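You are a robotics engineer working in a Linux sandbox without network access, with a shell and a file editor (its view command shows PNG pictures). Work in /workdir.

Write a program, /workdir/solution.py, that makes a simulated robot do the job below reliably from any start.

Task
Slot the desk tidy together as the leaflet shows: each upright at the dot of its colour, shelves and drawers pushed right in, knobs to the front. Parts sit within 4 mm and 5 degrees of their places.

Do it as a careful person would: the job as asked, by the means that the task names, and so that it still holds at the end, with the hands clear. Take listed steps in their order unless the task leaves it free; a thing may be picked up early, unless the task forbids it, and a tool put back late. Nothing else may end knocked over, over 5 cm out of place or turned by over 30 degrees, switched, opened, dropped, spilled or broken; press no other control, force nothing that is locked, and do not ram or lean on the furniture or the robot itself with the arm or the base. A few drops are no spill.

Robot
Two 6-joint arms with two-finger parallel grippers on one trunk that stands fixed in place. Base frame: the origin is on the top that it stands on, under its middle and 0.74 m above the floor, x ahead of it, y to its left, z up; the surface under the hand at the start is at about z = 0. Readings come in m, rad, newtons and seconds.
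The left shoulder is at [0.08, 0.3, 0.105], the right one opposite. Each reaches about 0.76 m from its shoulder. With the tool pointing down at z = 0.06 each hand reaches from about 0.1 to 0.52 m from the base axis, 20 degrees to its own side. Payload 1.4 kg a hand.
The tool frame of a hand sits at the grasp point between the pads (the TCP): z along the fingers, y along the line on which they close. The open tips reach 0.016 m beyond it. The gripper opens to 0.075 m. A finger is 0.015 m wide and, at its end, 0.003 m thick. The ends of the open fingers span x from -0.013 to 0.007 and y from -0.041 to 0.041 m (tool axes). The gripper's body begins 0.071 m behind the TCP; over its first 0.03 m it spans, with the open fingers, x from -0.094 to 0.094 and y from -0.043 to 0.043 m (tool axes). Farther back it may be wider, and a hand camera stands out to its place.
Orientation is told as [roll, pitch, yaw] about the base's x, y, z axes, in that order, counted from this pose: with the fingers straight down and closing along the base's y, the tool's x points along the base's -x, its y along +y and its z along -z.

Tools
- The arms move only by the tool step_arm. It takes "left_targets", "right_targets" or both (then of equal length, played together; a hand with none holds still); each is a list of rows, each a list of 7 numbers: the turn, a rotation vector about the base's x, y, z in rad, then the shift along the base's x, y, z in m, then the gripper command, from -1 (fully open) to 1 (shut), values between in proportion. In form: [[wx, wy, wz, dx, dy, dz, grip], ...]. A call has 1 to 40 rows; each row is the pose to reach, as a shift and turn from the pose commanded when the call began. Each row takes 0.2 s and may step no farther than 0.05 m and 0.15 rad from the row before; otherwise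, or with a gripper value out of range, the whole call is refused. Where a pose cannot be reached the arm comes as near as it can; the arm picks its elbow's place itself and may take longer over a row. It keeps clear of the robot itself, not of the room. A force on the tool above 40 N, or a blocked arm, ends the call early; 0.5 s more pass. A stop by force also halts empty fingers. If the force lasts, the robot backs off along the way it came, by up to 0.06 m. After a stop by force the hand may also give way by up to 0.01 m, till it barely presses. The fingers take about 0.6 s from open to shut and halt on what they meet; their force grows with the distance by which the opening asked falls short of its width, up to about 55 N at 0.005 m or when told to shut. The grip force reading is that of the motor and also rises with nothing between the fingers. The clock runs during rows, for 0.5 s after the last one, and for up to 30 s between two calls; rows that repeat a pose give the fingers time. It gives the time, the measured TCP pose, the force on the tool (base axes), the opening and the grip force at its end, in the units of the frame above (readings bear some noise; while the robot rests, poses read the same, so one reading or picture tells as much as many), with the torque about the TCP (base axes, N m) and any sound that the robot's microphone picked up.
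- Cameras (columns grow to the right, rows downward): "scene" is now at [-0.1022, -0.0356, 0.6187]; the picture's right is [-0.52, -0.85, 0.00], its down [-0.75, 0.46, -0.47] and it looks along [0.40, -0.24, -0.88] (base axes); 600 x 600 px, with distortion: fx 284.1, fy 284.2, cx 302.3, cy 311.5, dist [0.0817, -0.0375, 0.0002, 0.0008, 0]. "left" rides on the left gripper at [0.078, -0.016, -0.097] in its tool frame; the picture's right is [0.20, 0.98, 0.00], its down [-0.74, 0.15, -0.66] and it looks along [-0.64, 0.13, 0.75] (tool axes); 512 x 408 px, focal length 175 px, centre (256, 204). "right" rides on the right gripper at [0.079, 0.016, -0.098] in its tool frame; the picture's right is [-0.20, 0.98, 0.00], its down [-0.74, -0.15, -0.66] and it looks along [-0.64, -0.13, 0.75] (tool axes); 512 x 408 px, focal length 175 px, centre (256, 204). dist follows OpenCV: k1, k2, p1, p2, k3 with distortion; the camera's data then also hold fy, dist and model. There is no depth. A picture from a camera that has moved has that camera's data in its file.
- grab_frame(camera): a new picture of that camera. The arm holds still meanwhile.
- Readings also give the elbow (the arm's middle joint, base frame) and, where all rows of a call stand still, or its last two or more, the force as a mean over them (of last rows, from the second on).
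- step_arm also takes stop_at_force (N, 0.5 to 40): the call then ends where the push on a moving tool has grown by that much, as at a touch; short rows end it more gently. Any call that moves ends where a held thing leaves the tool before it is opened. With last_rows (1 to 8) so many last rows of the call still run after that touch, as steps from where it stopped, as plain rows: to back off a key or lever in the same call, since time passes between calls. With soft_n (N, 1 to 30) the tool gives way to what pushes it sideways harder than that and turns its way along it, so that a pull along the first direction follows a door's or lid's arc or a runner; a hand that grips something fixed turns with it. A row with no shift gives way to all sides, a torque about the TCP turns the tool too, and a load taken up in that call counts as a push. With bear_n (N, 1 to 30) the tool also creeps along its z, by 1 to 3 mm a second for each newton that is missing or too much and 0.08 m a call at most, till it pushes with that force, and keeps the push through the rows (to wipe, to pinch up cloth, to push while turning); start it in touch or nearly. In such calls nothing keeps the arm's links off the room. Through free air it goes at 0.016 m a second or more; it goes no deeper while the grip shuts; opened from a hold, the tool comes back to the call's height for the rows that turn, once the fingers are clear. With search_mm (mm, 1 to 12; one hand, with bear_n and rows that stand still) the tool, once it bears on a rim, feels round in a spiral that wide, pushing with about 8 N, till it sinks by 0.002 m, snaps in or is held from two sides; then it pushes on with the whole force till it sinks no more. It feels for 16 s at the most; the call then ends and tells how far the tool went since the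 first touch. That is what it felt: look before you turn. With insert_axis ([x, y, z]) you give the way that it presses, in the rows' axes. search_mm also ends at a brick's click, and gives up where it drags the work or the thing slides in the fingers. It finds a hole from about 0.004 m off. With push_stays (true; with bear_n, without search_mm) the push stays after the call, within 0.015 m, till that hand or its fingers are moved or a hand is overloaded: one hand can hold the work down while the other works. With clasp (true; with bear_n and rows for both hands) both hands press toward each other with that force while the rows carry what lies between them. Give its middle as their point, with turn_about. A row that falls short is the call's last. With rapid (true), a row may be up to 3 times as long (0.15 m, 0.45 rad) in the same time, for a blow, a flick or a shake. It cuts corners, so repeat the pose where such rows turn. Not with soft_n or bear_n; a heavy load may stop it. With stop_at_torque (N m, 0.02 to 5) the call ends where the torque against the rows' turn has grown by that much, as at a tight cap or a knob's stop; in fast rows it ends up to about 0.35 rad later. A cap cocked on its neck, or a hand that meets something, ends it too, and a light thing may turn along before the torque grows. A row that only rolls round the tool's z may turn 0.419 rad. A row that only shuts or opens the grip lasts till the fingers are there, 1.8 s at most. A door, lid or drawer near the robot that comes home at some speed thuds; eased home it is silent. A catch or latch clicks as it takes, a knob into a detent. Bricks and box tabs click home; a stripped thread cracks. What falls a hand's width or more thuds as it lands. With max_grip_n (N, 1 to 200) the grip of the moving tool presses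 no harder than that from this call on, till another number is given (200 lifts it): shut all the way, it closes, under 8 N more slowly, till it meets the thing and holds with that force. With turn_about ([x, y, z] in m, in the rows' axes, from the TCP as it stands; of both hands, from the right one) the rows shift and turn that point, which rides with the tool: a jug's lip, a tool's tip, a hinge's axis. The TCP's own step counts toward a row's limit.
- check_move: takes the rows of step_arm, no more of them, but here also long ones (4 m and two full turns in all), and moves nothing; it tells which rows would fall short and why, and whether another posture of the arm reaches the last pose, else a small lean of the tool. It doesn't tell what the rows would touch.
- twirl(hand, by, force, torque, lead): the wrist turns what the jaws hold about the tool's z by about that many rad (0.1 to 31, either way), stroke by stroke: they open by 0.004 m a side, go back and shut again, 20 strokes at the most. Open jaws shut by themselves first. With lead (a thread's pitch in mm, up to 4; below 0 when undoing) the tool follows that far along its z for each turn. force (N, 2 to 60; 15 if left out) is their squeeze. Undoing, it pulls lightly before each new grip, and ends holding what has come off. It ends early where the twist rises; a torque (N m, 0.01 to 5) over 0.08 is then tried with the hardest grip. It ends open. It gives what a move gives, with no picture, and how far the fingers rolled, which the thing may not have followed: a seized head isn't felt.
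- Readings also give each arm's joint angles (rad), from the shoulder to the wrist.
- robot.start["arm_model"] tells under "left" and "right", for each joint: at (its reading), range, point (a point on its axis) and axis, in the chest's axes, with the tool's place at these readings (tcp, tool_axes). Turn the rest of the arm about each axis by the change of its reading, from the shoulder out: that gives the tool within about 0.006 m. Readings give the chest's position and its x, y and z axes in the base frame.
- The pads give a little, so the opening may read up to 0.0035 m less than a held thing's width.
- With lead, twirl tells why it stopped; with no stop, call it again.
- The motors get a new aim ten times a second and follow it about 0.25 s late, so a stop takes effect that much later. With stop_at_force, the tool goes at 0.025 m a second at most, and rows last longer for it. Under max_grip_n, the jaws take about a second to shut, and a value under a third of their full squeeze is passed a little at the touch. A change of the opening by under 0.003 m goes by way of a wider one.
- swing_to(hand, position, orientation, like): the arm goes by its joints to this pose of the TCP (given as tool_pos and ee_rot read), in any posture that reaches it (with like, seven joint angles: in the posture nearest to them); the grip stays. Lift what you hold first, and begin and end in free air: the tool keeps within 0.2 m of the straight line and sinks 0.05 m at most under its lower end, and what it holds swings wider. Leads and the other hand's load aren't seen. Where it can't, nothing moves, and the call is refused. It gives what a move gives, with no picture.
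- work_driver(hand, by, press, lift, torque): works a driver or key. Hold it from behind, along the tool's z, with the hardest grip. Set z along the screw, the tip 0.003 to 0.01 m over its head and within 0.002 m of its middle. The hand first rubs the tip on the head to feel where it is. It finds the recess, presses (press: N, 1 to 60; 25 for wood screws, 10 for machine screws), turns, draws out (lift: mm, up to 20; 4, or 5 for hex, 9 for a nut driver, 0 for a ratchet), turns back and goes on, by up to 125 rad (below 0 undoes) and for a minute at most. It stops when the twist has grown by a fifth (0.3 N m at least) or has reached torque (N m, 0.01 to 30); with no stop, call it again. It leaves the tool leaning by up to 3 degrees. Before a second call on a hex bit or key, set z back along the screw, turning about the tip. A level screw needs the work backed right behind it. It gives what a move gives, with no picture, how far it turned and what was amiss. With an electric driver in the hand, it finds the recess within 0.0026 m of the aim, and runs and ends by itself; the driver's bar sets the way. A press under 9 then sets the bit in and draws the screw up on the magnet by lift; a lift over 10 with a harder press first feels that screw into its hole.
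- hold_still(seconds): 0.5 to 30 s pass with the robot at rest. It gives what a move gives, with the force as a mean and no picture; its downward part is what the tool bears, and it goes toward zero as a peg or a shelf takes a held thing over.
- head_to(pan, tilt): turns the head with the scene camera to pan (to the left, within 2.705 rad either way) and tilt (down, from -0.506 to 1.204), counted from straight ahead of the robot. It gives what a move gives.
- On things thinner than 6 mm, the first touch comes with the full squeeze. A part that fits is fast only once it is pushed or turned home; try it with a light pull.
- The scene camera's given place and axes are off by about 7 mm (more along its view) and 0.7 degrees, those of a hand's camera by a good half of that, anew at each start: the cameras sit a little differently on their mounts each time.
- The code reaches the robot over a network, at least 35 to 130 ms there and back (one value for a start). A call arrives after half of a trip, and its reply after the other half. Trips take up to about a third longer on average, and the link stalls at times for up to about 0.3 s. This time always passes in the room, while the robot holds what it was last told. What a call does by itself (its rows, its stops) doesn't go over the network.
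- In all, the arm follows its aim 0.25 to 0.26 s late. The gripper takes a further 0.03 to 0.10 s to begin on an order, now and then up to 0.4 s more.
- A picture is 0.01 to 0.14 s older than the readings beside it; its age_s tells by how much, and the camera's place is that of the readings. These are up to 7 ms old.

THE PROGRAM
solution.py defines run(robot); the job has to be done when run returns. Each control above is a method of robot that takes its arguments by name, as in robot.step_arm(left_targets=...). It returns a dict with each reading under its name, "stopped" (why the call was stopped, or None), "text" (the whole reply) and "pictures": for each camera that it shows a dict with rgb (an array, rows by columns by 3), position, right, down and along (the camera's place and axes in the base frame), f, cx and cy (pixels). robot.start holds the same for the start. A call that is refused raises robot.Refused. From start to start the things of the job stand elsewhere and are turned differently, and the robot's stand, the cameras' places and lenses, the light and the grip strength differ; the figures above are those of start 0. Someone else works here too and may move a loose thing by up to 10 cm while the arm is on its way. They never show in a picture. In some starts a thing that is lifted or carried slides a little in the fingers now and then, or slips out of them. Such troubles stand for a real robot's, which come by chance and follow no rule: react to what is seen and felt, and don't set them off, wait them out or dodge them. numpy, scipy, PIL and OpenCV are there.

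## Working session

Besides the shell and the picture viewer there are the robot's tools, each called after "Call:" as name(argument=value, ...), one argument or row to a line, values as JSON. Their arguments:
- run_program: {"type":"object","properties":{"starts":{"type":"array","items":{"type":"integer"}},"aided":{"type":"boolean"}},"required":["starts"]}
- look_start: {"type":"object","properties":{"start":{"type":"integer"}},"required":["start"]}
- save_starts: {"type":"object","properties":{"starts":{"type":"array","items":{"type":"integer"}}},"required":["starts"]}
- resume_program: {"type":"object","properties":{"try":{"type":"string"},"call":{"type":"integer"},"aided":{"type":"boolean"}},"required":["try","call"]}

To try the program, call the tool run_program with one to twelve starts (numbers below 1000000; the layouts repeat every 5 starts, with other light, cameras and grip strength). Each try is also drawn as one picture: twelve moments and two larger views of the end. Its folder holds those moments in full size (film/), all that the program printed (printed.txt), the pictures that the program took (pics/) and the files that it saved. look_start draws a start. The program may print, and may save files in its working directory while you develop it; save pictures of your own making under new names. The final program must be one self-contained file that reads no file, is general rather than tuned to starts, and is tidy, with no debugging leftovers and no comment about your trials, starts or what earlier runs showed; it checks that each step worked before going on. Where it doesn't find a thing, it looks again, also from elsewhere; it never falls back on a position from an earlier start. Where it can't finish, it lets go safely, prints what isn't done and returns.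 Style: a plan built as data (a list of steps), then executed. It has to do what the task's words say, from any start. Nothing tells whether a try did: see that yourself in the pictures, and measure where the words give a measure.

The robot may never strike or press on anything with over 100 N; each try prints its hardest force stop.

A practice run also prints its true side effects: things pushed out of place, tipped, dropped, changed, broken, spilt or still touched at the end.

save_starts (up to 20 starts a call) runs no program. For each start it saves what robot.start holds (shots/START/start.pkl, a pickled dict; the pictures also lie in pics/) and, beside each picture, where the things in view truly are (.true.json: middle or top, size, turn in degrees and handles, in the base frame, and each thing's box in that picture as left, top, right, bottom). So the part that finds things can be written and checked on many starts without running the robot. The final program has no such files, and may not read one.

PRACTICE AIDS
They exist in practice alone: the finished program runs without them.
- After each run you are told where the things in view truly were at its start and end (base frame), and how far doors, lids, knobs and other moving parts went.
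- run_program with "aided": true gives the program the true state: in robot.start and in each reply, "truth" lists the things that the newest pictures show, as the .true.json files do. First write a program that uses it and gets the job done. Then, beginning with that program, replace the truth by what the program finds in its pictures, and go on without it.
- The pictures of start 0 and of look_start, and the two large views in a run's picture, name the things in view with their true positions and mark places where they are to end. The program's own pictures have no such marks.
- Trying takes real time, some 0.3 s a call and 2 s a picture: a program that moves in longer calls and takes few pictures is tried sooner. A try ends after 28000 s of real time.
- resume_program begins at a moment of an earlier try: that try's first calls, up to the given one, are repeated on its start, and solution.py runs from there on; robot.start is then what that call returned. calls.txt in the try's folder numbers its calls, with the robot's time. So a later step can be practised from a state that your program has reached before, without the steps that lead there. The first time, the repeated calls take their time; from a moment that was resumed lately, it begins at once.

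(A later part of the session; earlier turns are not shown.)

View /workdir/v/a.png

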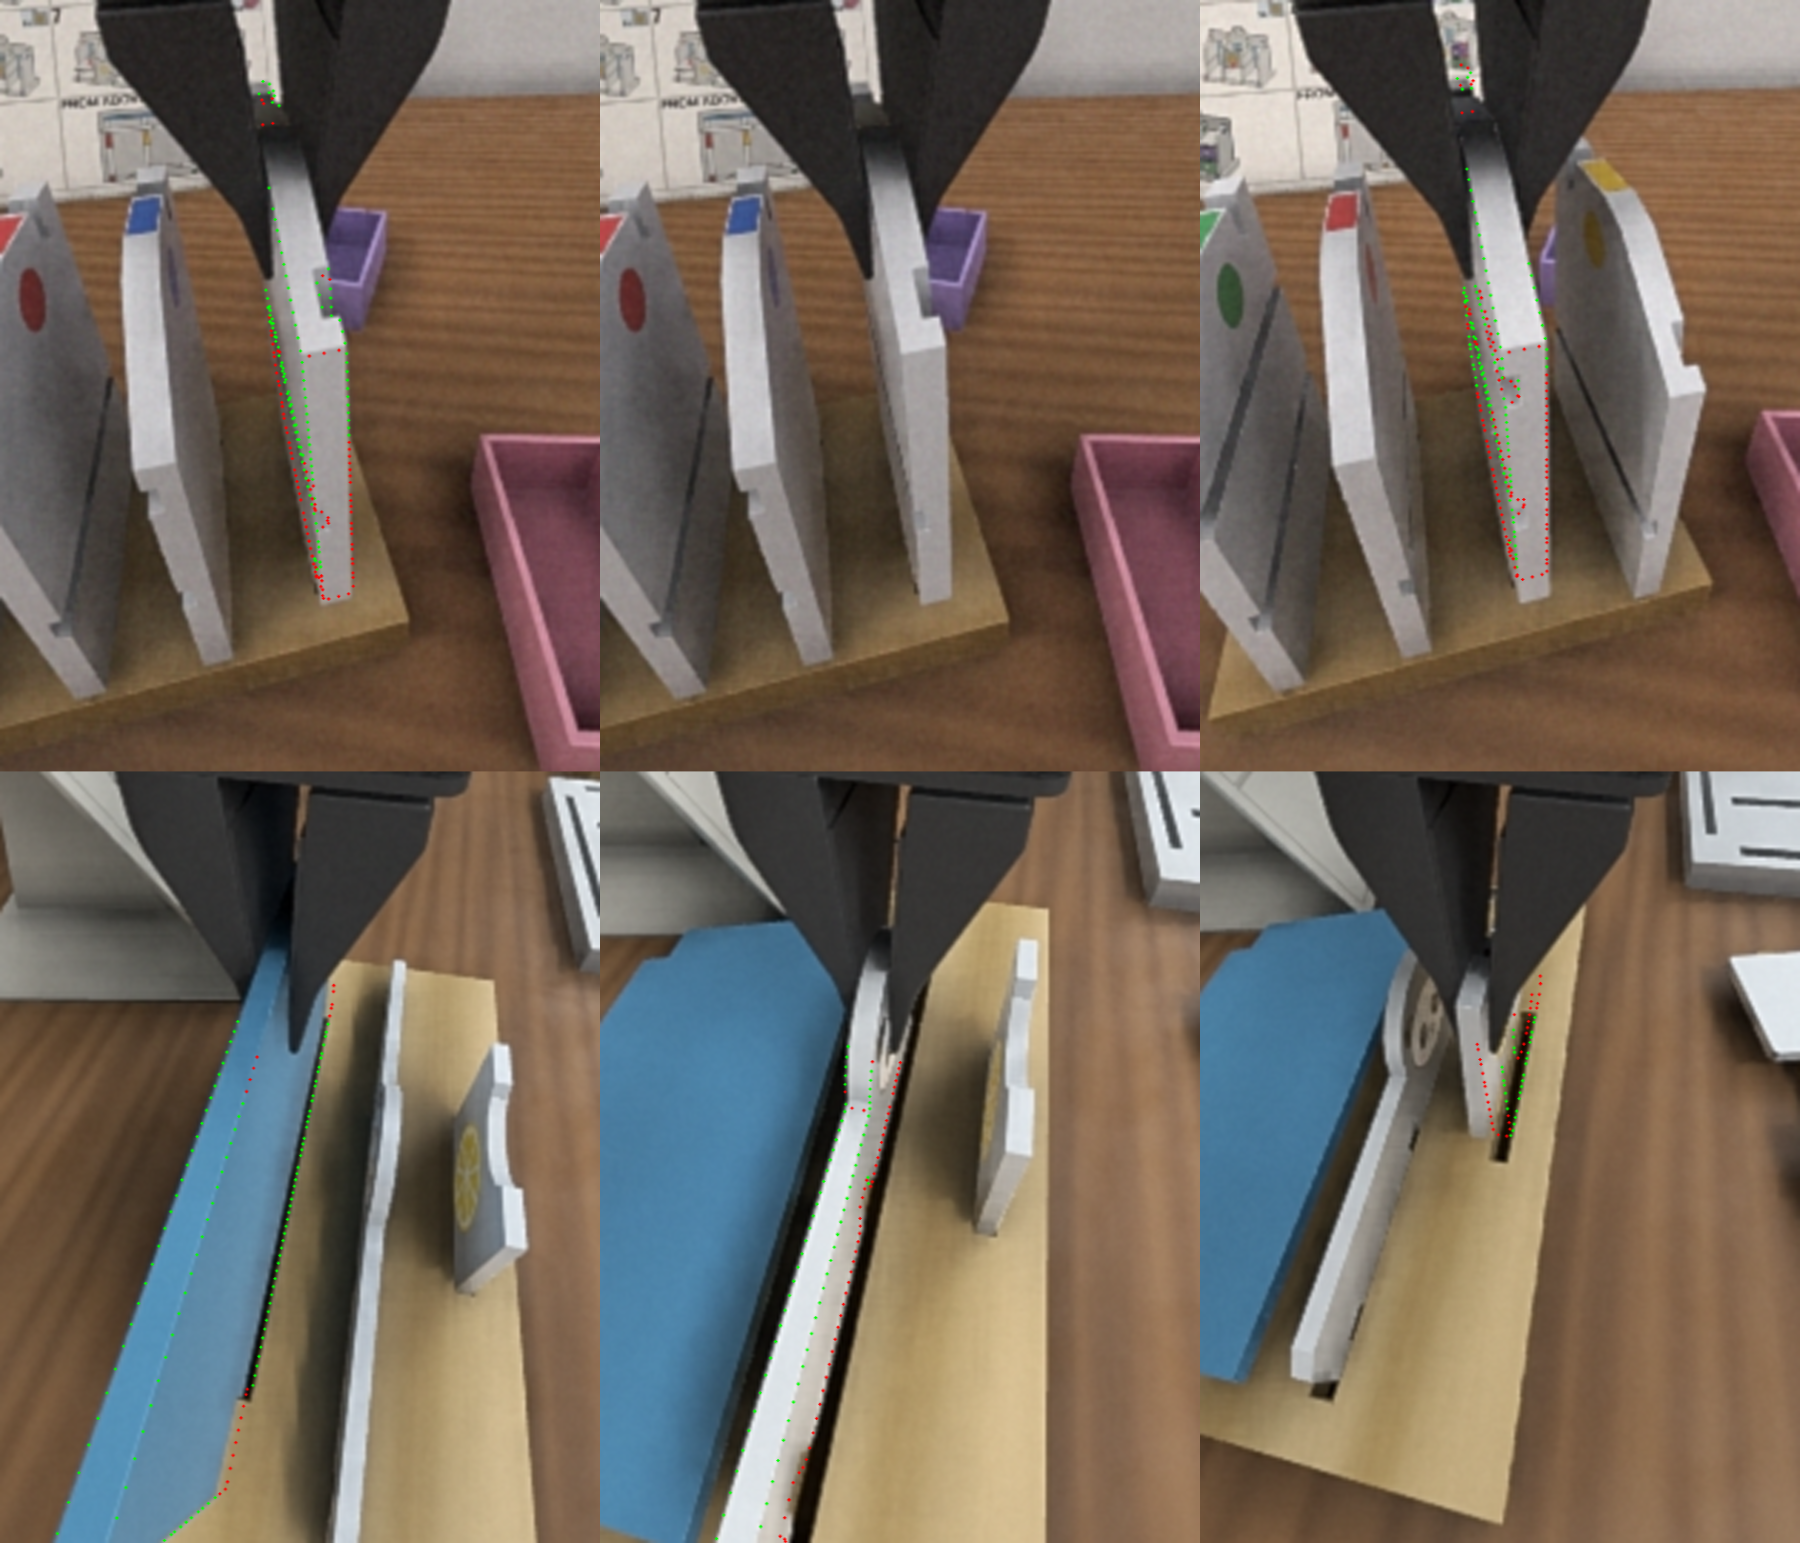

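```bash
cd /workdir; ls; ls src dev runs; wc -l src/*.py dev/*.py; cat src/a_geom.py src/b_shape.py
```

```text
dev
pics
runs
shots
solution.py
src
start0
v
dev:
build.sh
d007.pkl
dry.py
e1.py
kin0.py
lib.py
log.pkl
m1.py
m2.py
m3.py
m4.py
m5.py
m6.py
mont.py
mounts.pkl
prelude.py
stub.py
t1.py
t2.py
t3.py
t4.py
t5.py
t6.py
t7.py
t8.py
t9.py
x1.py
x2.py
x3.py
x4.py
xbase.py
zoom.py

runs:
003_start2
004_start4
005_start4
006_start4
007_start3
008_start3
009_start3
010_start3
011_start3
012_start3

src:
a_geom.py
b_shape.py
c_parts.py
d_vision.py
e_kin.py
f_room.py
g_arm.py
h_bench.py
   80 src/a_geom.py
  194 src/b_shape.py
   98 src/c_parts.py
  180 src/d_vision.py
   77 src/e_kin.py
  119 src/f_room.py
  127 src/g_arm.py
   81 src/h_bench.py
    9 dev/dry.py
   82 dev/e1.py
   35 dev/kin0.py
   38 dev/lib.py
   26 dev/m1.py
   14 dev/m2.py
   16 dev/m3.py
   23 dev/m4.py
   12 dev/m5.py
    9 dev/m6.py
   19 dev/mont.py
   29 dev/prelude.py
   35 dev/stub.py
   13 dev/t1.py
   16 dev/t2.py
   43 dev/t3.py
   21 dev/t4.py
   14 dev/t5.py
   27 dev/t6.py
   13 dev/t7.py
   70 dev/t8.py
   16 dev/t9.py
   31 dev/x1.py
   28 dev/x2.py
   30 dev/x3.py
   28 dev/x4.py
   50 dev/xbase.py
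   40 dev/zoom.py
 1743 total
import cv2
import numpy as np
from scipy.sparse.csgraph import dijkstra
from scipy.spatial import ConvexHull
from scipy.spatial.transform import Rotation

MM = 0.001
DEG = np.pi / 180
HANDS = ("left", "right")


# ---------------------------------------------------------------- poses

def turn(vector):
    """Rotation matrix of a rotation vector."""
    return cv2.Rodrigues(np.array(vector, float))[0]


def turn_vector(matrix):
    """Rotation vector of a rotation matrix."""
    return Rotation.from_matrix(matrix[:3, :3]).as_rotvec()


def frame(rotation=None, origin=(0, 0, 0)):
    pose = np.eye(4)
    if rotation is not None:
        pose[:3, :3] = rotation
    pose[:3, 3] = origin
    return pose


def shift(x=0.0, y=0.0, z=0.0):
    return frame(None, (x, y, z))


def spin(x=0.0, y=0.0, z=0.0):
    return frame(turn((x, y, z)))


def inverse(pose):
    return frame(pose[:3, :3].T, -pose[:3, :3].T @ pose[:3, 3])


def apply(pose, points):
    return np.asarray(points) @ pose[:3, :3].T + pose[:3, 3]


def twist_pose(twist):
    """Pose of six numbers: shift, then rotation vector."""
    return frame(turn(twist[3:]), twist[:3])


def pose_twist(pose):
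    return np.r_[pose[:3, 3], turn_vector(pose)]


def on_table(x, y, yaw):
    return frame(turn((0, 0, yaw)), (x, y, 0))


def heading(pose):
    return np.arctan2(pose[1, 0], pose[0, 0])


def between(first, last, share):
    """The pose a share of the way along the straight line from first to last."""
    rotation = turn(share * turn_vector(last[:3, :3] @ first[:3, :3].T)) @ first[:3, :3]
    return frame(rotation, first[:3, 3] + share * (last[:3, 3] - first[:3, 3]))


def norm(vectors):
    return np.linalg.norm(vectors, axis=-1)


def cross(a, b):
    return np.stack([a[..., 1] * b[..., 2] - a[..., 2] * b[..., 1],
                     a[..., 2] * b[..., 0] - a[..., 0] * b[..., 2],
                     a[..., 0] * b[..., 1] - a[..., 1] * b[..., 0]], axis=-1)


# ---------------------------------------------------------------- solid models

PAINTS = {
    "white": (200, 200, 200), "dark": (45, 45, 45), "black": (35, 35, 35), "table": (135, 90, 55),
    "pine": (175, 145, 85), "board": (60, 125, 170), "red": (195, 60, 65), "yellow": (205, 170, 45),
    "green": (70, 155, 90), "blue": (70, 110, 215), "pink": (190, 100, 125), "mint": (105, 160, 110),
    "purple": (125, 100, 175)}
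PAINT_INDEX = {name: index for index, name in enumerate(PAINTS)}
PAINT_RGB = np.array(list(PAINTS.values()), float)


class Prism:
    """An outline (mm) drawn out along one axis; the outline's coordinates are the other two axes."""

    def __init__(self, outline, axis, low, high, paint="white"):
        outline = np.array(outline, float) * MM
        following = np.roll(outline, -1, axis=0)
        if np.sum(outline[:, 0] * following[:, 1] - outline[:, 1] * following[:, 0]) < 0:
            outline = outline[::-1]
        self.corner = outline
        self.side = np.roll(outline, -1, axis=0) - outline
        self.outward = self.side[:, ::-1] * (1, -1) / norm(self.side)[:, None]
        self.axis, self.plane = axis, [k for k in range(3) if k != axis]
        self.low, self.high = sorted((low * MM, high * MM))
        self.paint = PAINT_INDEX[paint]
        self.bounds = np.array([self.lift(outline.min(0), self.low), self.lift(outline.max(0), self.high)])

    def lift(self, flat, level):
        points = np.zeros(np.shape(flat)[:-1] + (3,))
        points[..., self.plane] = flat
        points[..., self.axis] = level
        return points

    def encloses(self, flat):
        above = flat[:, 1:] - self.corner[:, 1]
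        spans = (above < 0) != (above < self.side[:, 1])
        edge = self.corner[:, 0] + above * self.side[:, 0] / (self.side[:, 1] + 1e-12)
        return np.sum(spans & (flat[:, :1] < edge), axis=1) % 2 == 1

    def contains(self, points):
        level = points[:, self.axis]
        return (level > self.low) & (level < self.high) & self.encloses(points[:, self.plane])

    def cast(self, eye, rays):
        """Ray parameter of the first hit (inf for none) and the normal there."""
        reach, normal = np.full(len(rays), np.inf), np.zeros((len(rays), 3))
        slabs = (self.bounds[:, None] - eye) / (rays + 1e-12)
        near = np.flatnonzero(np.maximum(slabs.min(0).max(1), 0) <= slabs.max(0).min(1))
        if len(near) == 0:
            return reach, normal
        flat, rise, start = rays[near][:, self.plane], rays[near, self.axis] + 1e-12, eye[self.plane]
        facing = flat @ self.outward.T
        t = np.sum((self.corner - start) * self.outward, axis=1) / np.minimum(facing, -1e-12)
        along = (t * (flat @ self.side.T) + np.sum((start - self.corner) * self.side, axis=1))
        level = eye[self.axis] + t * rise[:, None]
        t[(facing >= 0) | (t < 0) | (along < 0) | (along > np.sum(self.side ** 2, axis=1))
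          | (level < self.low) | (level > self.high)] = np.inf
        wall = t.min(1)
        cap = (np.where(rise > 0, self.low, self.high) - eye[self.axis]) / rise
        cap[(cap < 0) | ~self.encloses(start + cap[:, None] * flat)] = np.inf
        reach[near] = np.minimum(wall, cap)
        normal[near] = np.where((cap < wall)[:, None], self.lift(0 * flat, -np.sign(rise)),
                                self.lift(self.outward[t.argmin(1)], 0))
        return reach, normal

    def edges(self):
        for level in (self.low, self.high):
            yield from zip(self.lift(self.corner, level), self.lift(self.corner + self.side, level))
        sharp = self.corner[np.sum(self.outward * np.roll(self.outward, 1, axis=0), axis=1) < 0.8]
        yield from zip(self.lift(sharp, self.low), self.lift(sharp, self.high))


def rectangle(u0, u1, v0, v1):
    return [(u0, v0), (u1, v0), (u1, v1), (u0, v1)]


def circle(u, v, radius, sides=12):
    angle = (np.arange(sides) + 0.5) * 2 * np.pi / sides
    radius = radius * 2 / (1 + np.cos(np.pi / sides))
    return np.c_[u + radius * np.cos(angle), v + radius * np.sin(angle)]


def mirrored(half):
    """A whole outline from its right half."""
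    return list(half) + [(-u, v) for u, v in reversed(half) if u]


def band(outline, axis, low, high):
    """The piece of an outline that lies between two levels of one coordinate."""
    outline = list(np.array(outline, float))
    for level, sign in ((low, 1), (high, -1)):
        kept = []
        for first, last in zip(outline, outline[1:] + outline[:1]):
            a, b = sign * (first[axis] - level), sign * (last[axis] - level)
            kept += [first] * int(a >= 0) + ([first + (last - first) * a / (a - b)] if a * b < 0 else [])
        outline = kept
    return outline


def block(x0, x1, y0, y1, z0, z1, paint="white"):
    return Prism(rectangle(x0, x1, y0, y1), 2, z0, z1, paint)


def spot(outline, axis, level, paint):
    return Prism(outline, axis, level - 0.03, level + 0.03, paint)


class Hull:
    """The convex wrapping of some corners."""

    def __init__(self, corners):
        wrap = ConvexHull(corners)
        self.corners, self.facets = corners[wrap.vertices], corners[wrap.simplices]
        self.planes = np.unique(wrap.equations.round(5), axis=0)
        self.bounds = np.array([corners.min(0), corners.max(0)])

    def distance(self, points):
        return (points @ self.planes[:, :3].T + self.planes[:, 3]).max(-1)

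    def dots(self, spacing):
        """The corners, and points strewn over the surface."""
        share = np.array([(i, j, 24 - i - j) for i in range(25) for j in range(25 - i)]) / 24
        points = np.r_[self.corners, (share @ self.facets).reshape(-1, 3)]
        first = np.unique(np.floor(points / spacing + 0.37), axis=0, return_index=True)[1]
        return points[np.union1d(first, np.arange(len(self.corners)))]


class Shape:
    """Prisms and thin painted marks on them, with points strung along all their real edges."""

    SPACING = 2.5 * MM

    def __init__(self, solids, marks=()):
        self.solids, self.prisms = list(solids), list(solids) + list(marks)
        points, tangents = self.string(edge for solid in self.solids for edge in solid.edges())
        real = self.is_crease(points, tangents)
        points, tangents = points[real], tangents[real]
        for mark in marks:
            level = (mark.low + mark.high) / 2
            rim = self.string(zip(mark.lift(mark.corner, level), mark.lift(mark.corner + mark.side, level)))
            points, tangents = np.r_[points, rim[0]], np.r_[tangents, rim[1]]
        unique = np.sort(np.unique(np.round(points / (0.6 * MM)), axis=0, return_index=True)[1])
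        self.points, self.tangents = points[unique], tangents[unique]
        self.hull = Hull(np.concatenate([solid.lift(solid.corner, level) for solid in self.solids
                                         for level in (solid.low, solid.high)]))
        self.bounds, self.middle = self.hull.bounds, self.hull.bounds.mean(0)

    def string(self, edges):
        points, tangents = [], []
        for first, last in edges:
            length = norm(last - first)
            count = max(1, round(length / self.SPACING))
            points.append(first + np.outer((np.arange(count) + 0.5) / count, last - first))
            tangents.append(np.tile((last - first) / length, (count, 1)))
        return np.concatenate(points), np.concatenate(tangents)

    def contains(self, points):
        return np.any([solid.contains(points) for solid in self.solids], axis=0)

    def is_crease(self, points, tangents):
        first = cross(tangents, np.array([0.36, 0.48, 0.8]))
        first /= norm(first)[:, None]
        second = cross(tangents, first)
        filled = sum(self.contains(points + 0.1 * MM * (np.cos(angle) * first + np.sin(angle) * second))
                     .astype(int) for angle in (np.arange(12) + 0.3) * np.pi / 6)
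        return (filled > 0) & (filled < 12) & (filled != 6)


class Wires(Shape):
    """Bare lines (mm) that hide nothing."""

    def __init__(self, lines):
        lines = [np.array(line, float) * MM for line in lines]
        self.points, self.tangents = self.string(edge for line in lines for edge in zip(line, line[1:]))
        self.prisms, self.bounds = [], np.zeros((2, 3))


def cast(bodies, eye, rays):
    """First hits of rays on (shape, pose) pairs: ray parameter, normal, paint and the body's index."""
    reach, normal = np.full(len(rays), np.inf), np.zeros((len(rays), 3))
    paint, owner = np.full(len(rays), -1), np.full(len(rays), -1)
    for index, (shape, pose) in enumerate(bodies):
        local_eye, local = apply(inverse(pose), eye), rays @ pose[:3, :3]
        slabs = (shape.bounds[:, None] + [[[-MM]], [[MM]]] - local_eye) / (local + 1e-12)
        near = np.flatnonzero(np.maximum(slabs.min(0).max(1), 0) <= slabs.max(0).min(1))
        for prism in shape.prisms if len(near) else ():
            t, n = prism.cast(local_eye, local[near])
            closer = t < reach[near]
            hit = near[closer]
            reach[hit], normal[hit] = t[closer], n[closer] @ pose[:3, :3].T
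            paint[hit], owner[hit] = prism.paint, index
    return reach, normal, paint, owner
```

```bash
cd /workdir; cat src/c_parts.py src/d_vision.py
```

```text
# ---------------------------------------------------------------- the kit, in mm
# Each part's own frame is turned as it stands in the tidy: x to the right, y to the back, z up.

SLOT_X = {"red": -96.5, "yellow": -36.5, "green": 36.5, "blue": 96.5}
SHELF_LEVELS = (57.5, 102.0)
PANEL_Y, RAIL_Y, BOARD_Y = -39.3, 25.0, 45.3


def base_shape():
    edges = [-111] + [x + side for x in SLOT_X.values() for side in (-4.75, 4.75)] + [111]
    solids = [block(-111, 111, -58, 58, 0, 5, "dark"), block(-111, 111, -58, -36.2, 0, 20),
              block(-111, 111, 30.2, 42.1, 0, 20), block(-111, 111, 48.6, 58, 0, 20),
              block(-111, -80.2, 42.1, 48.6, 0, 20), block(80.2, 111, 42.1, 48.6, 0, 20)]
    solids[0] = block(-105, 105, -50, 50, 0, 5)
    solids += [block(left, right, -36.2, 30.2, 0, 20) for left, right in zip(edges[::2], edges[1::2])]
    return Shape(solids, [spot(circle(x, -52.6, 4.3), 2, 20, colour) for colour, x in SLOT_X.items()])


def upright_shape(colour, left, right):
    """left and right tell the grooves of each face: "panel", or the number of shelves."""
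    profile = [(-36, 7), (-35, 6), (29, 6), (30, 7), (30, 20), (42, 20), (42, 148), (28.3, 148), (28.3, 134), (21.7, 134),
               (21.7, 148), (0, 148), (-16, 142.5), (-48, 117), (-48, 20), (-36, 20)]
    solids = [Prism(profile, 0, -1.5, 1.5)]
    for side, grooves in ((-1, left), (1, right)):
        if grooves == "panel":
            axis, cuts = 0, [PANEL_Y - 3.3, PANEL_Y + 3.3]
        else:
            axis, cuts = 1, [level + rise for level in SHELF_LEVELS[:grooves] for rise in (0, 6.6)]
        cuts = [-200] + cuts + [200]
        solids += [Prism(band(profile, axis, low, high), 0, 1.5 * side, 4.5 * side)
                   for low, high in zip(cuts[::2], cuts[1::2])]
    marks = [spot(circle(3, 130, 8.5), 0, side, colour) for side in (-4.5, 4.5)]
    return Shape(solids, marks + [spot(rectangle(-3.8, 3.8, 0.5, 18), 2, 148, colour)])


def board_shape():
    return Shape([Prism(mirrored([(80, 6), (80, 20), (101, 20), (101, 124)]), 1, -3, 3, "board")])


def rail_shape():
    notch = [(-7.2, 0), (-4.8, 5), (-4.8, 14), (4.8, 14), (4.8, 5), (7.2, 0)]
    outline = [(SLOT_X[colour] + x, z) for colour in ("green", "blue") for x, z in notch]
    outline += [(111, 0), (111, 34), (105, 40)]
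    outline += [(26 * np.cos(a), 41 + 26 * np.sin(a)) for a in np.linspace(-0.04, 1.4, 6)]
    return Shape([Prism(mirrored(outline), 1, -3, 3)])


def panel_shape():
    outline = mirrored([(33, 0), (35, 2), (35, 74), (16, 74), (13.5, 68), (7.5, 63.3), (0, 62)])
    return Shape([Prism(outline, 1, -3, 3)], [spot(circle(0, 35, 20, 16), 1, -3, "yellow")])


def shelf_shape():
    return Shape([Prism(mirrored([(26.5, -45), (28.5, -43), (28.5, 43), (26.5, 45)]), 2, 0, 6)])


def drawer_shape(paint):
    solids = [block(-24.5, 24.5, -45, 45, 0, 3, paint), Prism(circle(0, 17.5, 6.5, 10), 1, -55, -50),
              Prism(circle(0, 17.5, 3.5, 8), 1, -50, -45)]
    for side in (-1, 1):
        solids += [block(*sorted((21.5 * side, 24.5 * side)), -45, 45, 0, 35, paint),
                   block(-24.5, 24.5, *sorted((42 * side, 45 * side)), 0, 35, paint)]
    return Shape(solids)


def rest_shape():
    return Shape([block(-125, 125, y - 5, y + 5, 0, 14, "pine") for y in (-22, 22)])


def leaflet_shape():
    return Shape([Prism([(-96, 0), (96, 0), (0, 265)], 0, -210, 210)])


# ---------------------------------------------------------------- the gripper, in mm in the tool's frame

def finger_lines(hand, opening):
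    """The edges of the two fingers that stand out in the hand's own camera."""
    lines = []
    for near, (bend, top) in ((True, ((25.2, -53.8), -61.5)), (False, ((22.9, -48.5), -68))):
        outer = [(5.9, 2.7, 15), (5.9, 7.5, -11.7), (5.9, *bend), (5.9, bend[0], top)]
        outer += [(-24, bend[0], top)] * near
        side = -1 if near == (hand == "left") else 1
        lines += [[(x, side * (y + opening / MM / 2), z) for x, y, z in line]
                  for line in (outer, [(-5.3, -0.5, 14.9), (-48.4, 2.1, -32.2)])]
    return lines


def gripper_lumps(opening):
    """Corners of convex lumps that together cover the fingers and the gripper's body."""
    cuts = [(-6, 0, 3, 16), (-30, 1, 7.6, -12), (-66, 3, 25, -50), (-90, 4, 25.5, -68)]
    lumps = []
    for side in (-1, 1):
        rings = [[(x, side * (y + opening / MM / 2), z) for x in (6, back) for y in (inner, outer)]
                 for back, inner, outer, z in cuts]
        lumps += [lower + upper for lower, upper in zip(rings, rings[1:])]
    lumps.append([(x, y, z) for x in (6, -94) for y in (-48, 48) for z in (-63, -100)])
    lumps.append([(x, y, z) for x in (-14, -74) for y in (-30, 30) for z in (-100, -165)])
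    return np.array(lumps) * MM
# ---------------------------------------------------------------- pictures

class View:
    """A picture with its lens, and the camera's pose as read and as believed."""

    def __init__(self, picture):
        self.rgb = cv2.GaussianBlur(picture["rgb"].astype(np.float32), (0, 0), 0.5)
        self.focal = np.array([picture["f"], picture.get("fy", picture["f"])])
        self.centre = np.array([picture["cx"], picture["cy"]]) - 0.5
        self.dist = np.array(picture.get("dist", np.zeros(5)), float)
        axes = Rotation.from_matrix(np.c_[picture["right"], picture["down"], picture["along"]])
        self.read = frame(axes.as_matrix(), picture["position"])
        self.pose = self.read.copy()
        self.size = np.array(self.rgb.shape[1::-1])
        self.blind = np.zeros(self.rgb.shape[:2], bool)

    def pixels(self, points):
        """Where points given in the camera's frame fall in the picture."""
        flat = points[..., :2] / np.maximum(points[..., 2:], 1e-3)
        if self.dist.any():
            k1, k2, p1, p2, _ = self.dist
            x, y = flat[..., 0], flat[..., 1]
            r2 = np.minimum(x * x + y * y, 2.0)
            scale = 1 + k1 * r2 + k2 * r2 * r2
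            flat = np.stack([x * scale + 2 * p1 * x * y + p2 * (r2 + 2 * x * x),
                             y * scale + 2 * p2 * x * y + p1 * (r2 + 2 * y * y)], axis=-1)
        return flat * self.focal + self.centre

    def rays(self, pixels):
        """Directions in the camera's frame, with a depth of one."""
        flat = (np.asarray(pixels, float) - self.centre) / self.focal
        if self.dist.any():
            flat = cv2.undistortPoints(flat.reshape(-1, 1, 2), np.eye(3), self.dist).reshape(flat.shape)
        return np.concatenate([flat, np.ones(flat.shape[:-1] + (1,))], axis=-1)

    def shows(self, pixels, border=2):
        inside = np.all((pixels > border) & (pixels < self.size - 1 - border), axis=-1)
        column, row = np.moveaxis(np.clip(np.round(pixels), 0, self.size - 1).astype(int), -1, 0)
        return inside & ~self.blind[row, column]

    def colours(self, pixels):
        grid = pixels.reshape(len(pixels), -1, 2).astype(np.float32)
        found = cv2.remap(self.rgb, grid, None, cv2.INTER_CUBIC, borderMode=cv2.BORDER_REPLICATE)
        return found.reshape(pixels.shape[:-1] + (3,))


def freedom(pivot, shifts_mm, turns_deg):
    """Twists (columns) for shifts along and turns about the axes of a pivot pose, each one spread large."""
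    axes, origin = pivot[:3, :3].T, pivot[:3, 3]
    twists = np.r_[np.c_[axes, 0 * axes] * MM, np.c_[cross(origin, axes), axes] * DEG]
    spreads = np.r_[np.broadcast_to(shifts_mm, 3), np.broadcast_to(turns_deg, 3)].astype(float)
    return (twists * spreads[:, None])[spreads > 0].T


def screw(twist):
    """The motion that a twist leads to."""
    move, rotation = twist[:3], twist[3:]
    bent = cross(rotation, move)
    return frame(turn(rotation), move + bent / 2 + cross(rotation, bent) / 6)


class Outline:
    """The visible edge points of some bodies in a view, and the picture's edges found across each."""

    def __init__(self, view, bodies, others, reach):
        eye = inverse(view.pose)
        bodies = [(shape, eye @ pose) for shape, pose in bodies]
        scene = bodies + [(shape, eye @ pose) for shape, pose in others]
        points = np.concatenate([apply(pose, shape.points) for shape, pose in bodies])
        tangents = np.concatenate([shape.tangents @ pose[:3, :3].T for shape, pose in bodies])
        pixels = view.pixels(points)
        along = view.pixels(points + tangents * Shape.SPACING) - pixels
        length = norm(along) + 1e-9
        thinned = np.diff(np.floor(np.cumsum(np.minimum(length / 2.5, 1))), prepend=0) > 0
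        keep = np.flatnonzero(thinned & (points[:, 2] > 0.03) & view.shows(pixels))
        keep = keep[(1 - cast(scene, np.zeros(3), points[keep])[0]) * norm(points[keep]) < 0.4 * MM]
        self.view, self.count = view, len(keep)
        self.points, self.pixels = points[keep], pixels[keep]
        along = along[keep] / length[keep, None]
        self.normals = along[:, ::-1] * (1, -1)
        if self.count:
            self.find_edges(along, self.expected_contrast(scene, eye), reach)

    def expected_contrast(self, scene, eye):
        up, height = eye[:3, 2], self.view.pose[2, 3]
        rays = self.view.rays(np.r_[self.pixels + 0.6 * self.normals, self.pixels - 0.6 * self.normals])
        _, normal, paint, _ = cast(scene, np.zeros(3), rays)
        colour = PAINT_RGB[paint] * (0.65 + 0.35 * normal @ up)[:, None]
        ground = apply(self.view.pose, rays * (height / np.maximum(-rays @ up, 1e-6))[:, None])
        on_top = (paint < 0) & (np.abs(ground[:, 0] - 0.3) < 0.4) & (np.abs(ground[:, 1]) < 0.8)
        colour[paint < 0] = np.nan
        colour[on_top] = PAINTS["table"]
        return np.nan_to_num(colour[:self.count] - colour[self.count:])

    def find_edges(self, along, contrast, reach):
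        steps = np.arange(-reach - 1, reach + 1.01, 0.5)
        lines = self.pixels[:, None] + steps[None, :, None] * self.normals[:, None]
        colour = sum(self.view.colours(lines + k * along[:, None]) for k in (-1, 0, 1)) / 3
        slope = (colour[:, 2:] - colour[:, :-2]) * self.view.shows(lines[:, 1:-1], 0)[..., None]
        size = norm(contrast)
        known = size > 35
        signed = np.einsum("nsc,nc->ns", slope, contrast / (size[:, None] + 1e-9))
        response = np.where(known[:, None], np.maximum(signed, 0), norm(slope))
        before, at, after = response[:, :-2], response[:, 1:-1], response[:, 2:]
        strength = np.where((at >= before) & (at > after) & (at > 4), at * at / (at * at + 150), 0)
        place = steps[2:-2] + 0.25 * (after - before) / np.maximum(2 * at - before - after, 1e-6)
        best = np.argsort(-strength, axis=1)[:, :2 + reach // 2]
        self.weight = np.where(known, 1.0, 0.5)
        self.strength = np.take_along_axis(strength, best, 1)
        self.offset = np.where(self.strength > 0, np.take_along_axis(place, best, 1), 1e3)

    def travel(self, motion):
        """How far each point goes across its edge, in pixels, if the bodies move so in the camera's frame."""
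        return np.sum((self.view.pixels(apply(motion, self.points)) - self.pixels) * self.normals, axis=1)

    def slopes(self, twists):
        return np.stack([self.travel(screw(twist * 0.01)) * 100 for twist in twists.T], axis=1)

    def support(self, travel, width):
        """Each point's best edge: how well it fits, and how far off it lies."""
        miss = self.offset - travel[:, None]
        match = self.strength * np.exp(-0.5 * (miss / width) ** 2)
        best = match.argmax(1)
        rows = np.arange(self.count)
        return match[rows, best], miss[rows, best]

    def search(self, twists, reach, start):
        """The amounts of the twists that lay the most points on edges."""
        slopes = self.slopes(twists).astype(np.float32)
        grid = np.arange(-reach - 1, reach + 1.01, 0.5)
        random = np.random.default_rng(0)
        rows = (np.arange(self.count) * len(grid)).astype(np.int32)
        seeds, spread = -start[None], 1.0
        for width, draws in ((2.0, 2500), (1.6, 800), (1.2, 600), (0.9, 500), (0.8, 400)):
            match = self.strength[:, None] * np.exp(-0.5 * ((self.offset[:, None] - grid[:, None]) / width) ** 2)
            table = (match.max(2) * self.weight[:, None]).ravel()
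            tries = seeds[random.integers(len(seeds), size=draws)]
            tries = np.r_[seeds, 0 * seeds[:1], tries + spread * random.normal(size=tries.shape)]
            cells = np.clip(2 * (tries.astype(np.float32) @ slopes.T + reach + 1) + 0.5, 0, len(grid) - 1)
            score = table[cells.astype(np.int32) + rows].sum(1) / self.weight.sum()
            score -= 0.004 * np.sum((tries + start) ** 2, axis=1)
            seeds, spread = tries[np.argsort(-score)[:12]], spread * 0.42
        return seeds[0]


class Fit:
    """Lays the edges of rigidly joined bodies on those of a picture.

    twists (base frame) tell how the bodies may lie off their given poses. motion is the correction,
    quality the share of the visible outline that was found, and count the number of points on it.
    """

    def __init__(self, view, bodies, twists, others=(), reach=10):
        eye = inverse(view.pose)
        rotation = eye[:3, :3]
        turns = rotation @ twists[3:]
        local = np.r_[rotation @ twists[:3] + cross(eye[:3, 3], turns.T).T, turns]
        self.amounts = np.zeros(twists.shape[1])
        self.motion, self.quality, self.count = np.eye(4), 0.0, 0
        self.doubt = twists @ twists.T
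        for span in ([reach] if reach > 3 else []) + [3, 2]:
            outline = Outline(view, [(shape, self.motion @ pose) for shape, pose in bodies], others, span)
            if outline.count < 12:
                self.quality = 0.0
                return
            step = outline.search(local, span, self.amounts) if span > 3 else 0 * self.amounts
            slopes = outline.slopes(local)
            for width in (1.0, 0.8, 0.6, 0.5) if span > 2 else (0.5, 0.45, 0.4):
                match, miss = outline.support(outline.travel(screw(local @ step)), width)
                weighted = slopes.T * match * outline.weight / 0.6 ** 2
                firmness = weighted @ slopes + np.eye(len(step))
                step = step + np.linalg.solve(firmness, weighted @ np.clip(miss, -3, 3) - self.amounts - step)
            self.amounts = self.amounts + step
            self.motion = screw(twists @ step) @ self.motion
        match, self.miss = outline.support(outline.travel(screw(local @ step)), 0.8)
        self.outline, self.match, self.count = outline, match, outline.count
        self.quality = np.average(match, weights=outline.weight)
        self.doubt = twists @ np.linalg.solve(firmness, twists.T)
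```

```bash
cd /workdir; cat src/e_kin.py src/f_room.py
```

```text
# ---------------------------------------------------------------- the arm's geometry

JOINT_RANGE = np.array([[-2.583, -1.536, 0.035, -1.536, 0.035, -2.06], [3.019, 2.06, 3.054, 1.536, 3.107, 2.06]])
JOINT_LEVER = np.array([0.4, 0.45, 0.4, 0.28, 0.22, 0.12])
TOOL_DOWN = np.diag([-1.0, 1.0, -1.0])
UPPER_ARM, FOREARM, WRIST_DROP = 0.264, np.array([0.245, 0.0, 0.06]), 0.074
TOOL_FROM_WRIST = np.array([0.044, 0.0, 0.1662])


def about(axis, angles):
    """Rotation matrices about one of the three axes."""
    first, second = (axis + 1) % 3, (axis + 2) % 3
    matrix = np.zeros(np.shape(angles) + (3, 3))
    matrix[..., axis, axis] = 1
    matrix[..., first, first] = matrix[..., second, second] = np.cos(angles)
    matrix[..., second, first] = np.sin(angles)
    matrix[..., first, second] = -np.sin(angles)
    return matrix


class Linkage:
    """Six joint angles to a tool pose and back, for one or many at a time."""

    def __init__(self, hand):
        self.side = 1 if hand == "left" else -1
        self.foot = np.array([0.06, 0.3 * self.side, 0.105])

    def unfold(self, joints):
        """The tool's pose, and the places of the shoulder, the elbow and the two wrist joints."""
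        q = np.moveaxis(np.asarray(joints), -1, 0)
        swung = about(2, -self.side * q[0])
        wrist = swung @ about(1, q[1] + q[2] + q[3] - np.pi)
        places = [self.foot + 0.02 * swung[..., 0]]
        places.append(places[-1] + UPPER_ARM * (swung @ about(1, q[1]))[..., 2])
        places.append(places[-1] + swung @ about(1, q[1] + q[2] - np.pi / 2) @ FOREARM)
        places.append(places[-1] - WRIST_DROP * wrist[..., 2])
        pose = np.zeros(q.shape[1:] + (4, 4))
        pose[..., :3, :3] = wrist @ about(0, self.side * (q[4] - np.pi / 2)) @ about(2, self.side * q[5]) @ TOOL_DOWN
        pose[..., :3, 3] = places[-1] + pose[..., :3, :3] @ TOOL_FROM_WRIST
        pose[..., 3, 3] = 1
        return pose, np.stack(places, axis=-2)

    def pose(self, joints):
        return self.unfold(joints)[0]

    def joints(self, pose):
        """The joint angles of a pose; not-a-number where the arm is too short."""
        wrist = pose[..., :3, 3] - pose[..., :3, :3] @ TOOL_FROM_WRIST - self.foot
        swing = np.arctan2(wrist[..., 1], wrist[..., 0])
        local = about(2, -swing) @ pose[..., :3, :3] @ TOOL_DOWN
        pitch = np.arctan2(local[..., 0, 2], local[..., 2, 2])
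        out = norm(wrist[..., :2]) - 0.02 + WRIST_DROP * np.sin(pitch)
        up = wrist[..., 2] + WRIST_DROP * np.cos(pitch)
        span, lower = np.hypot(out, up), norm(FOREARM)
        with np.errstate(invalid="ignore"):
            shoulder = np.arctan2(out, up) - np.arccos((UPPER_ARM ** 2 + span ** 2 - lower ** 2) / (2 * UPPER_ARM * span))
            elbow = np.arccos((span ** 2 - UPPER_ARM ** 2 - lower ** 2) / (2 * UPPER_ARM * lower))
        elbow = elbow + np.arctan2(FOREARM[2], FOREARM[0])
        return np.stack([-self.side * swing, shoulder, elbow, pitch + np.pi - shoulder - elbow,
                         np.pi / 2 - self.side * np.arcsin(np.clip(local[..., 1, 2], -1, 1)),
                         self.side * np.arctan2(local[..., 1, 0], local[..., 1, 1])], axis=-1)

    def eased(self, pose, room=0.06):
        """The pose, leaned outward about its tool point as little as gives the joints some room."""
        outward = (pose[:3, 3] - self.foot) * (1, 1, 0)
        axis = cross(outward, np.array([0, 0, 1.0])) / norm(outward)
        poses = np.array([frame(turn(axis * lean * DEG) @ pose[:3, :3], pose[:3, 3]) for lean in range(21)])
        return poses[np.argmax(np.minimum(leeway(self.joints(poses)), room))]


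def leeway(joints):
    """How far the nearest joint is from the end of its travel or the arm from full stretch, in rad."""
    room = np.minimum(joints - JOINT_RANGE[0], JOINT_RANGE[1] - joints)
    room[..., 2] = np.minimum(room[..., 2], joints[..., 2] - 0.5)
    return np.nan_to_num(room.min(-1), nan=-1.0)


# ---------------------------------------------------------------- the things on the table

class Thing:
    """Something that stands on the table, sits in another thing or is held by an arm."""

    def __init__(self, name, shape):
        self.name, self.shape = name, shape
        self.carrier, self.seat = None, None

    def put(self, carrier, seat):
        self.carrier, self.seat = carrier, seat

    @property
    def pose(self):
        return self.seat if self.carrier is None else self.carrier.pose @ self.seat

    @property
    def root(self):
        return self.carrier.root if isinstance(self.carrier, Thing) else self

    @property
    def body(self):
        return self.shape, self.pose


def rod(first, last, radius):
    """A hull round a straight stretch."""
    ball = np.array([(x, y, z) for x in (-1, 0, 1) for y in (-1, 0, 1) for z in (-1, 0, 1) if (x, y, z).count(0) == 1])
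    return Hull(np.r_[first + 0.8 * radius * ball, last + 0.8 * radius * ball])


TRUNK = [rod(np.array([0, 0, 0.0]), np.array([0, 0, 0.05]), 0.065),
         rod(np.array([0, 0, 0.05]), np.array([-0.12, 0, 0.6]), 0.04)]
LINK_RADIUS, CAMERA_RADIUS = 0.045, 0.022


class Sweep:
    """How near an arm, with its fingers at some opening and its load, comes to a set of (hull, pose) pairs."""

    def __init__(self, arm, obstacles, opening, load=()):
        self.link = arm.link
        self.obstacles = [(hull, inverse(pose), apply(pose, hull.corners)) for hull, pose in obstacles]
        skin = [Hull(lump).dots((9 if lump[:, 2].min() > -0.07 else 18) * MM) for lump in gripper_lumps(opening)]
        skin += [apply(seat, shape.hull.dots(12 * MM)) for shape, seat in load]
        stalk = np.linspace(arm.mount[:3, 3], (-0.02, 0, -0.13), 4)
        self.skin = np.concatenate(skin + [stalk]).astype(np.float32)
        self.radius = np.r_[np.zeros(len(self.skin) - 4), [CAMERA_RADIUS] * 4, [LINK_RADIUS] * 13]

    def gaps(self, joints):
        """The least distance to the table and the obstacles, for each row of joint angles."""
        pose, places = self.link.unfold(joints)
        steps = np.linspace(0, 1, 6)[:, None]
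        points = np.concatenate([self.skin @ pose[:, :3, :3].transpose(0, 2, 1) + pose[:, None, :3, 3],
                                 places[:, :1] + steps[1:] * (places[:, 1:2] - places[:, :1]),
                                 places[:, 1:2] + steps * (places[:, 2:3] - places[:, 1:2]),
                                 places[:, 3:], (places[:, 2:3] + places[:, 3:]) / 2], axis=1)
        gaps = np.minimum((points[..., 2] - self.radius).min(1), 0.05)
        low, high = points.min(1), points.max(1)
        for hull, local, corners in self.obstacles:
            first, last = corners.min(0) - 0.09, corners.max(0) + 0.09
            near = np.flatnonzero(np.all((high > first) & (low < last), axis=1))
            if len(near):
                distance = hull.distance(apply(local, points[near])) - self.radius
                gaps[near] = np.minimum(gaps[near], distance.min(1))
        return gaps

    def line(self, first, last):
        count = 2 + int(np.abs(last - first) @ JOINT_LEVER / 0.02)
        return np.linspace(first, last, count)

    def exits(self, joints):
        """Joint angles on straight lines out from a pose: up, and along the gap between the fingers."""
        pose = self.link.pose(joints)
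        along = cross(pose[:3, 1], np.array([0, 0, 1.0]))
        poses = [shift(*far * (ahead * along + (0, 0, up))) @ pose @ spin(y=far * lean)
                 for ahead, up in ((0, 1), (1, 0.1), (-1, 0.1), (0.7, 0.7), (-0.7, 0.7))
                 for far in (0.03, 0.06, 0.09, 0.12, 0.16) for lean in (-2.5, 0, 2.5)]
        return self.link.joints(np.array(poses))

    def route(self, first, last, margin):
        """Corners of a free way through joint space, or None."""
        ends = self.gaps(np.array([first, last]))
        random = np.random.default_rng(0)

        def is_free(joints):
            spare = norm((joints[:, None] - [first, last]) * JOINT_LEVER) * 0.1 + ends - 3 * MM
            return self.gaps(joints) >= np.minimum(spare.min(1), margin)

        if is_free(self.line(first, last)).all():
            return np.array([first, last])
        for count, spread in ((150, 0.3), (400, 0.55)):
            share = np.clip(random.uniform(-0.3, 1.3, (count, 1)), 0, 1)
            nodes = first + share * (last - first)
            nodes += random.normal((0, -0.5, -0.3, -0.3, 0, 0), (0.6, 0.7, 0.7, 1, 0.5, 0.8), nodes.shape) \
                * spread * random.uniform(0.2, 1.4, share.shape)
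            nodes = np.r_[nodes, self.exits(first), self.exits(last)]
            nodes = nodes[leeway(nodes) > 0.03]
            nodes = np.r_[[first, last], nodes[is_free(nodes)]]
            cost = norm((nodes[:, None] - nodes) * JOINT_LEVER)
            cost, tried = cost + cost ** 2 + 0.08, set()
            while len(tried) < 400:
                before = dijkstra(cost, indices=1, return_predecessors=True)[1]
                if before[0] < 0:
                    break
                way = [0]
                while way[-1] != 1:
                    way.append(before[way[-1]])
                for a, b in zip(way, way[1:]):
                    if (a, b) not in tried:
                        tried.add((a, b))
                        if not is_free(self.line(nodes[a], nodes[b])).all():
                            cost[a, b] = cost[b, a] = np.inf
                            break
                else:
                    return nodes[way]
            debug("route failed", ends, len(nodes), len(tried), first, last)
        return None
```

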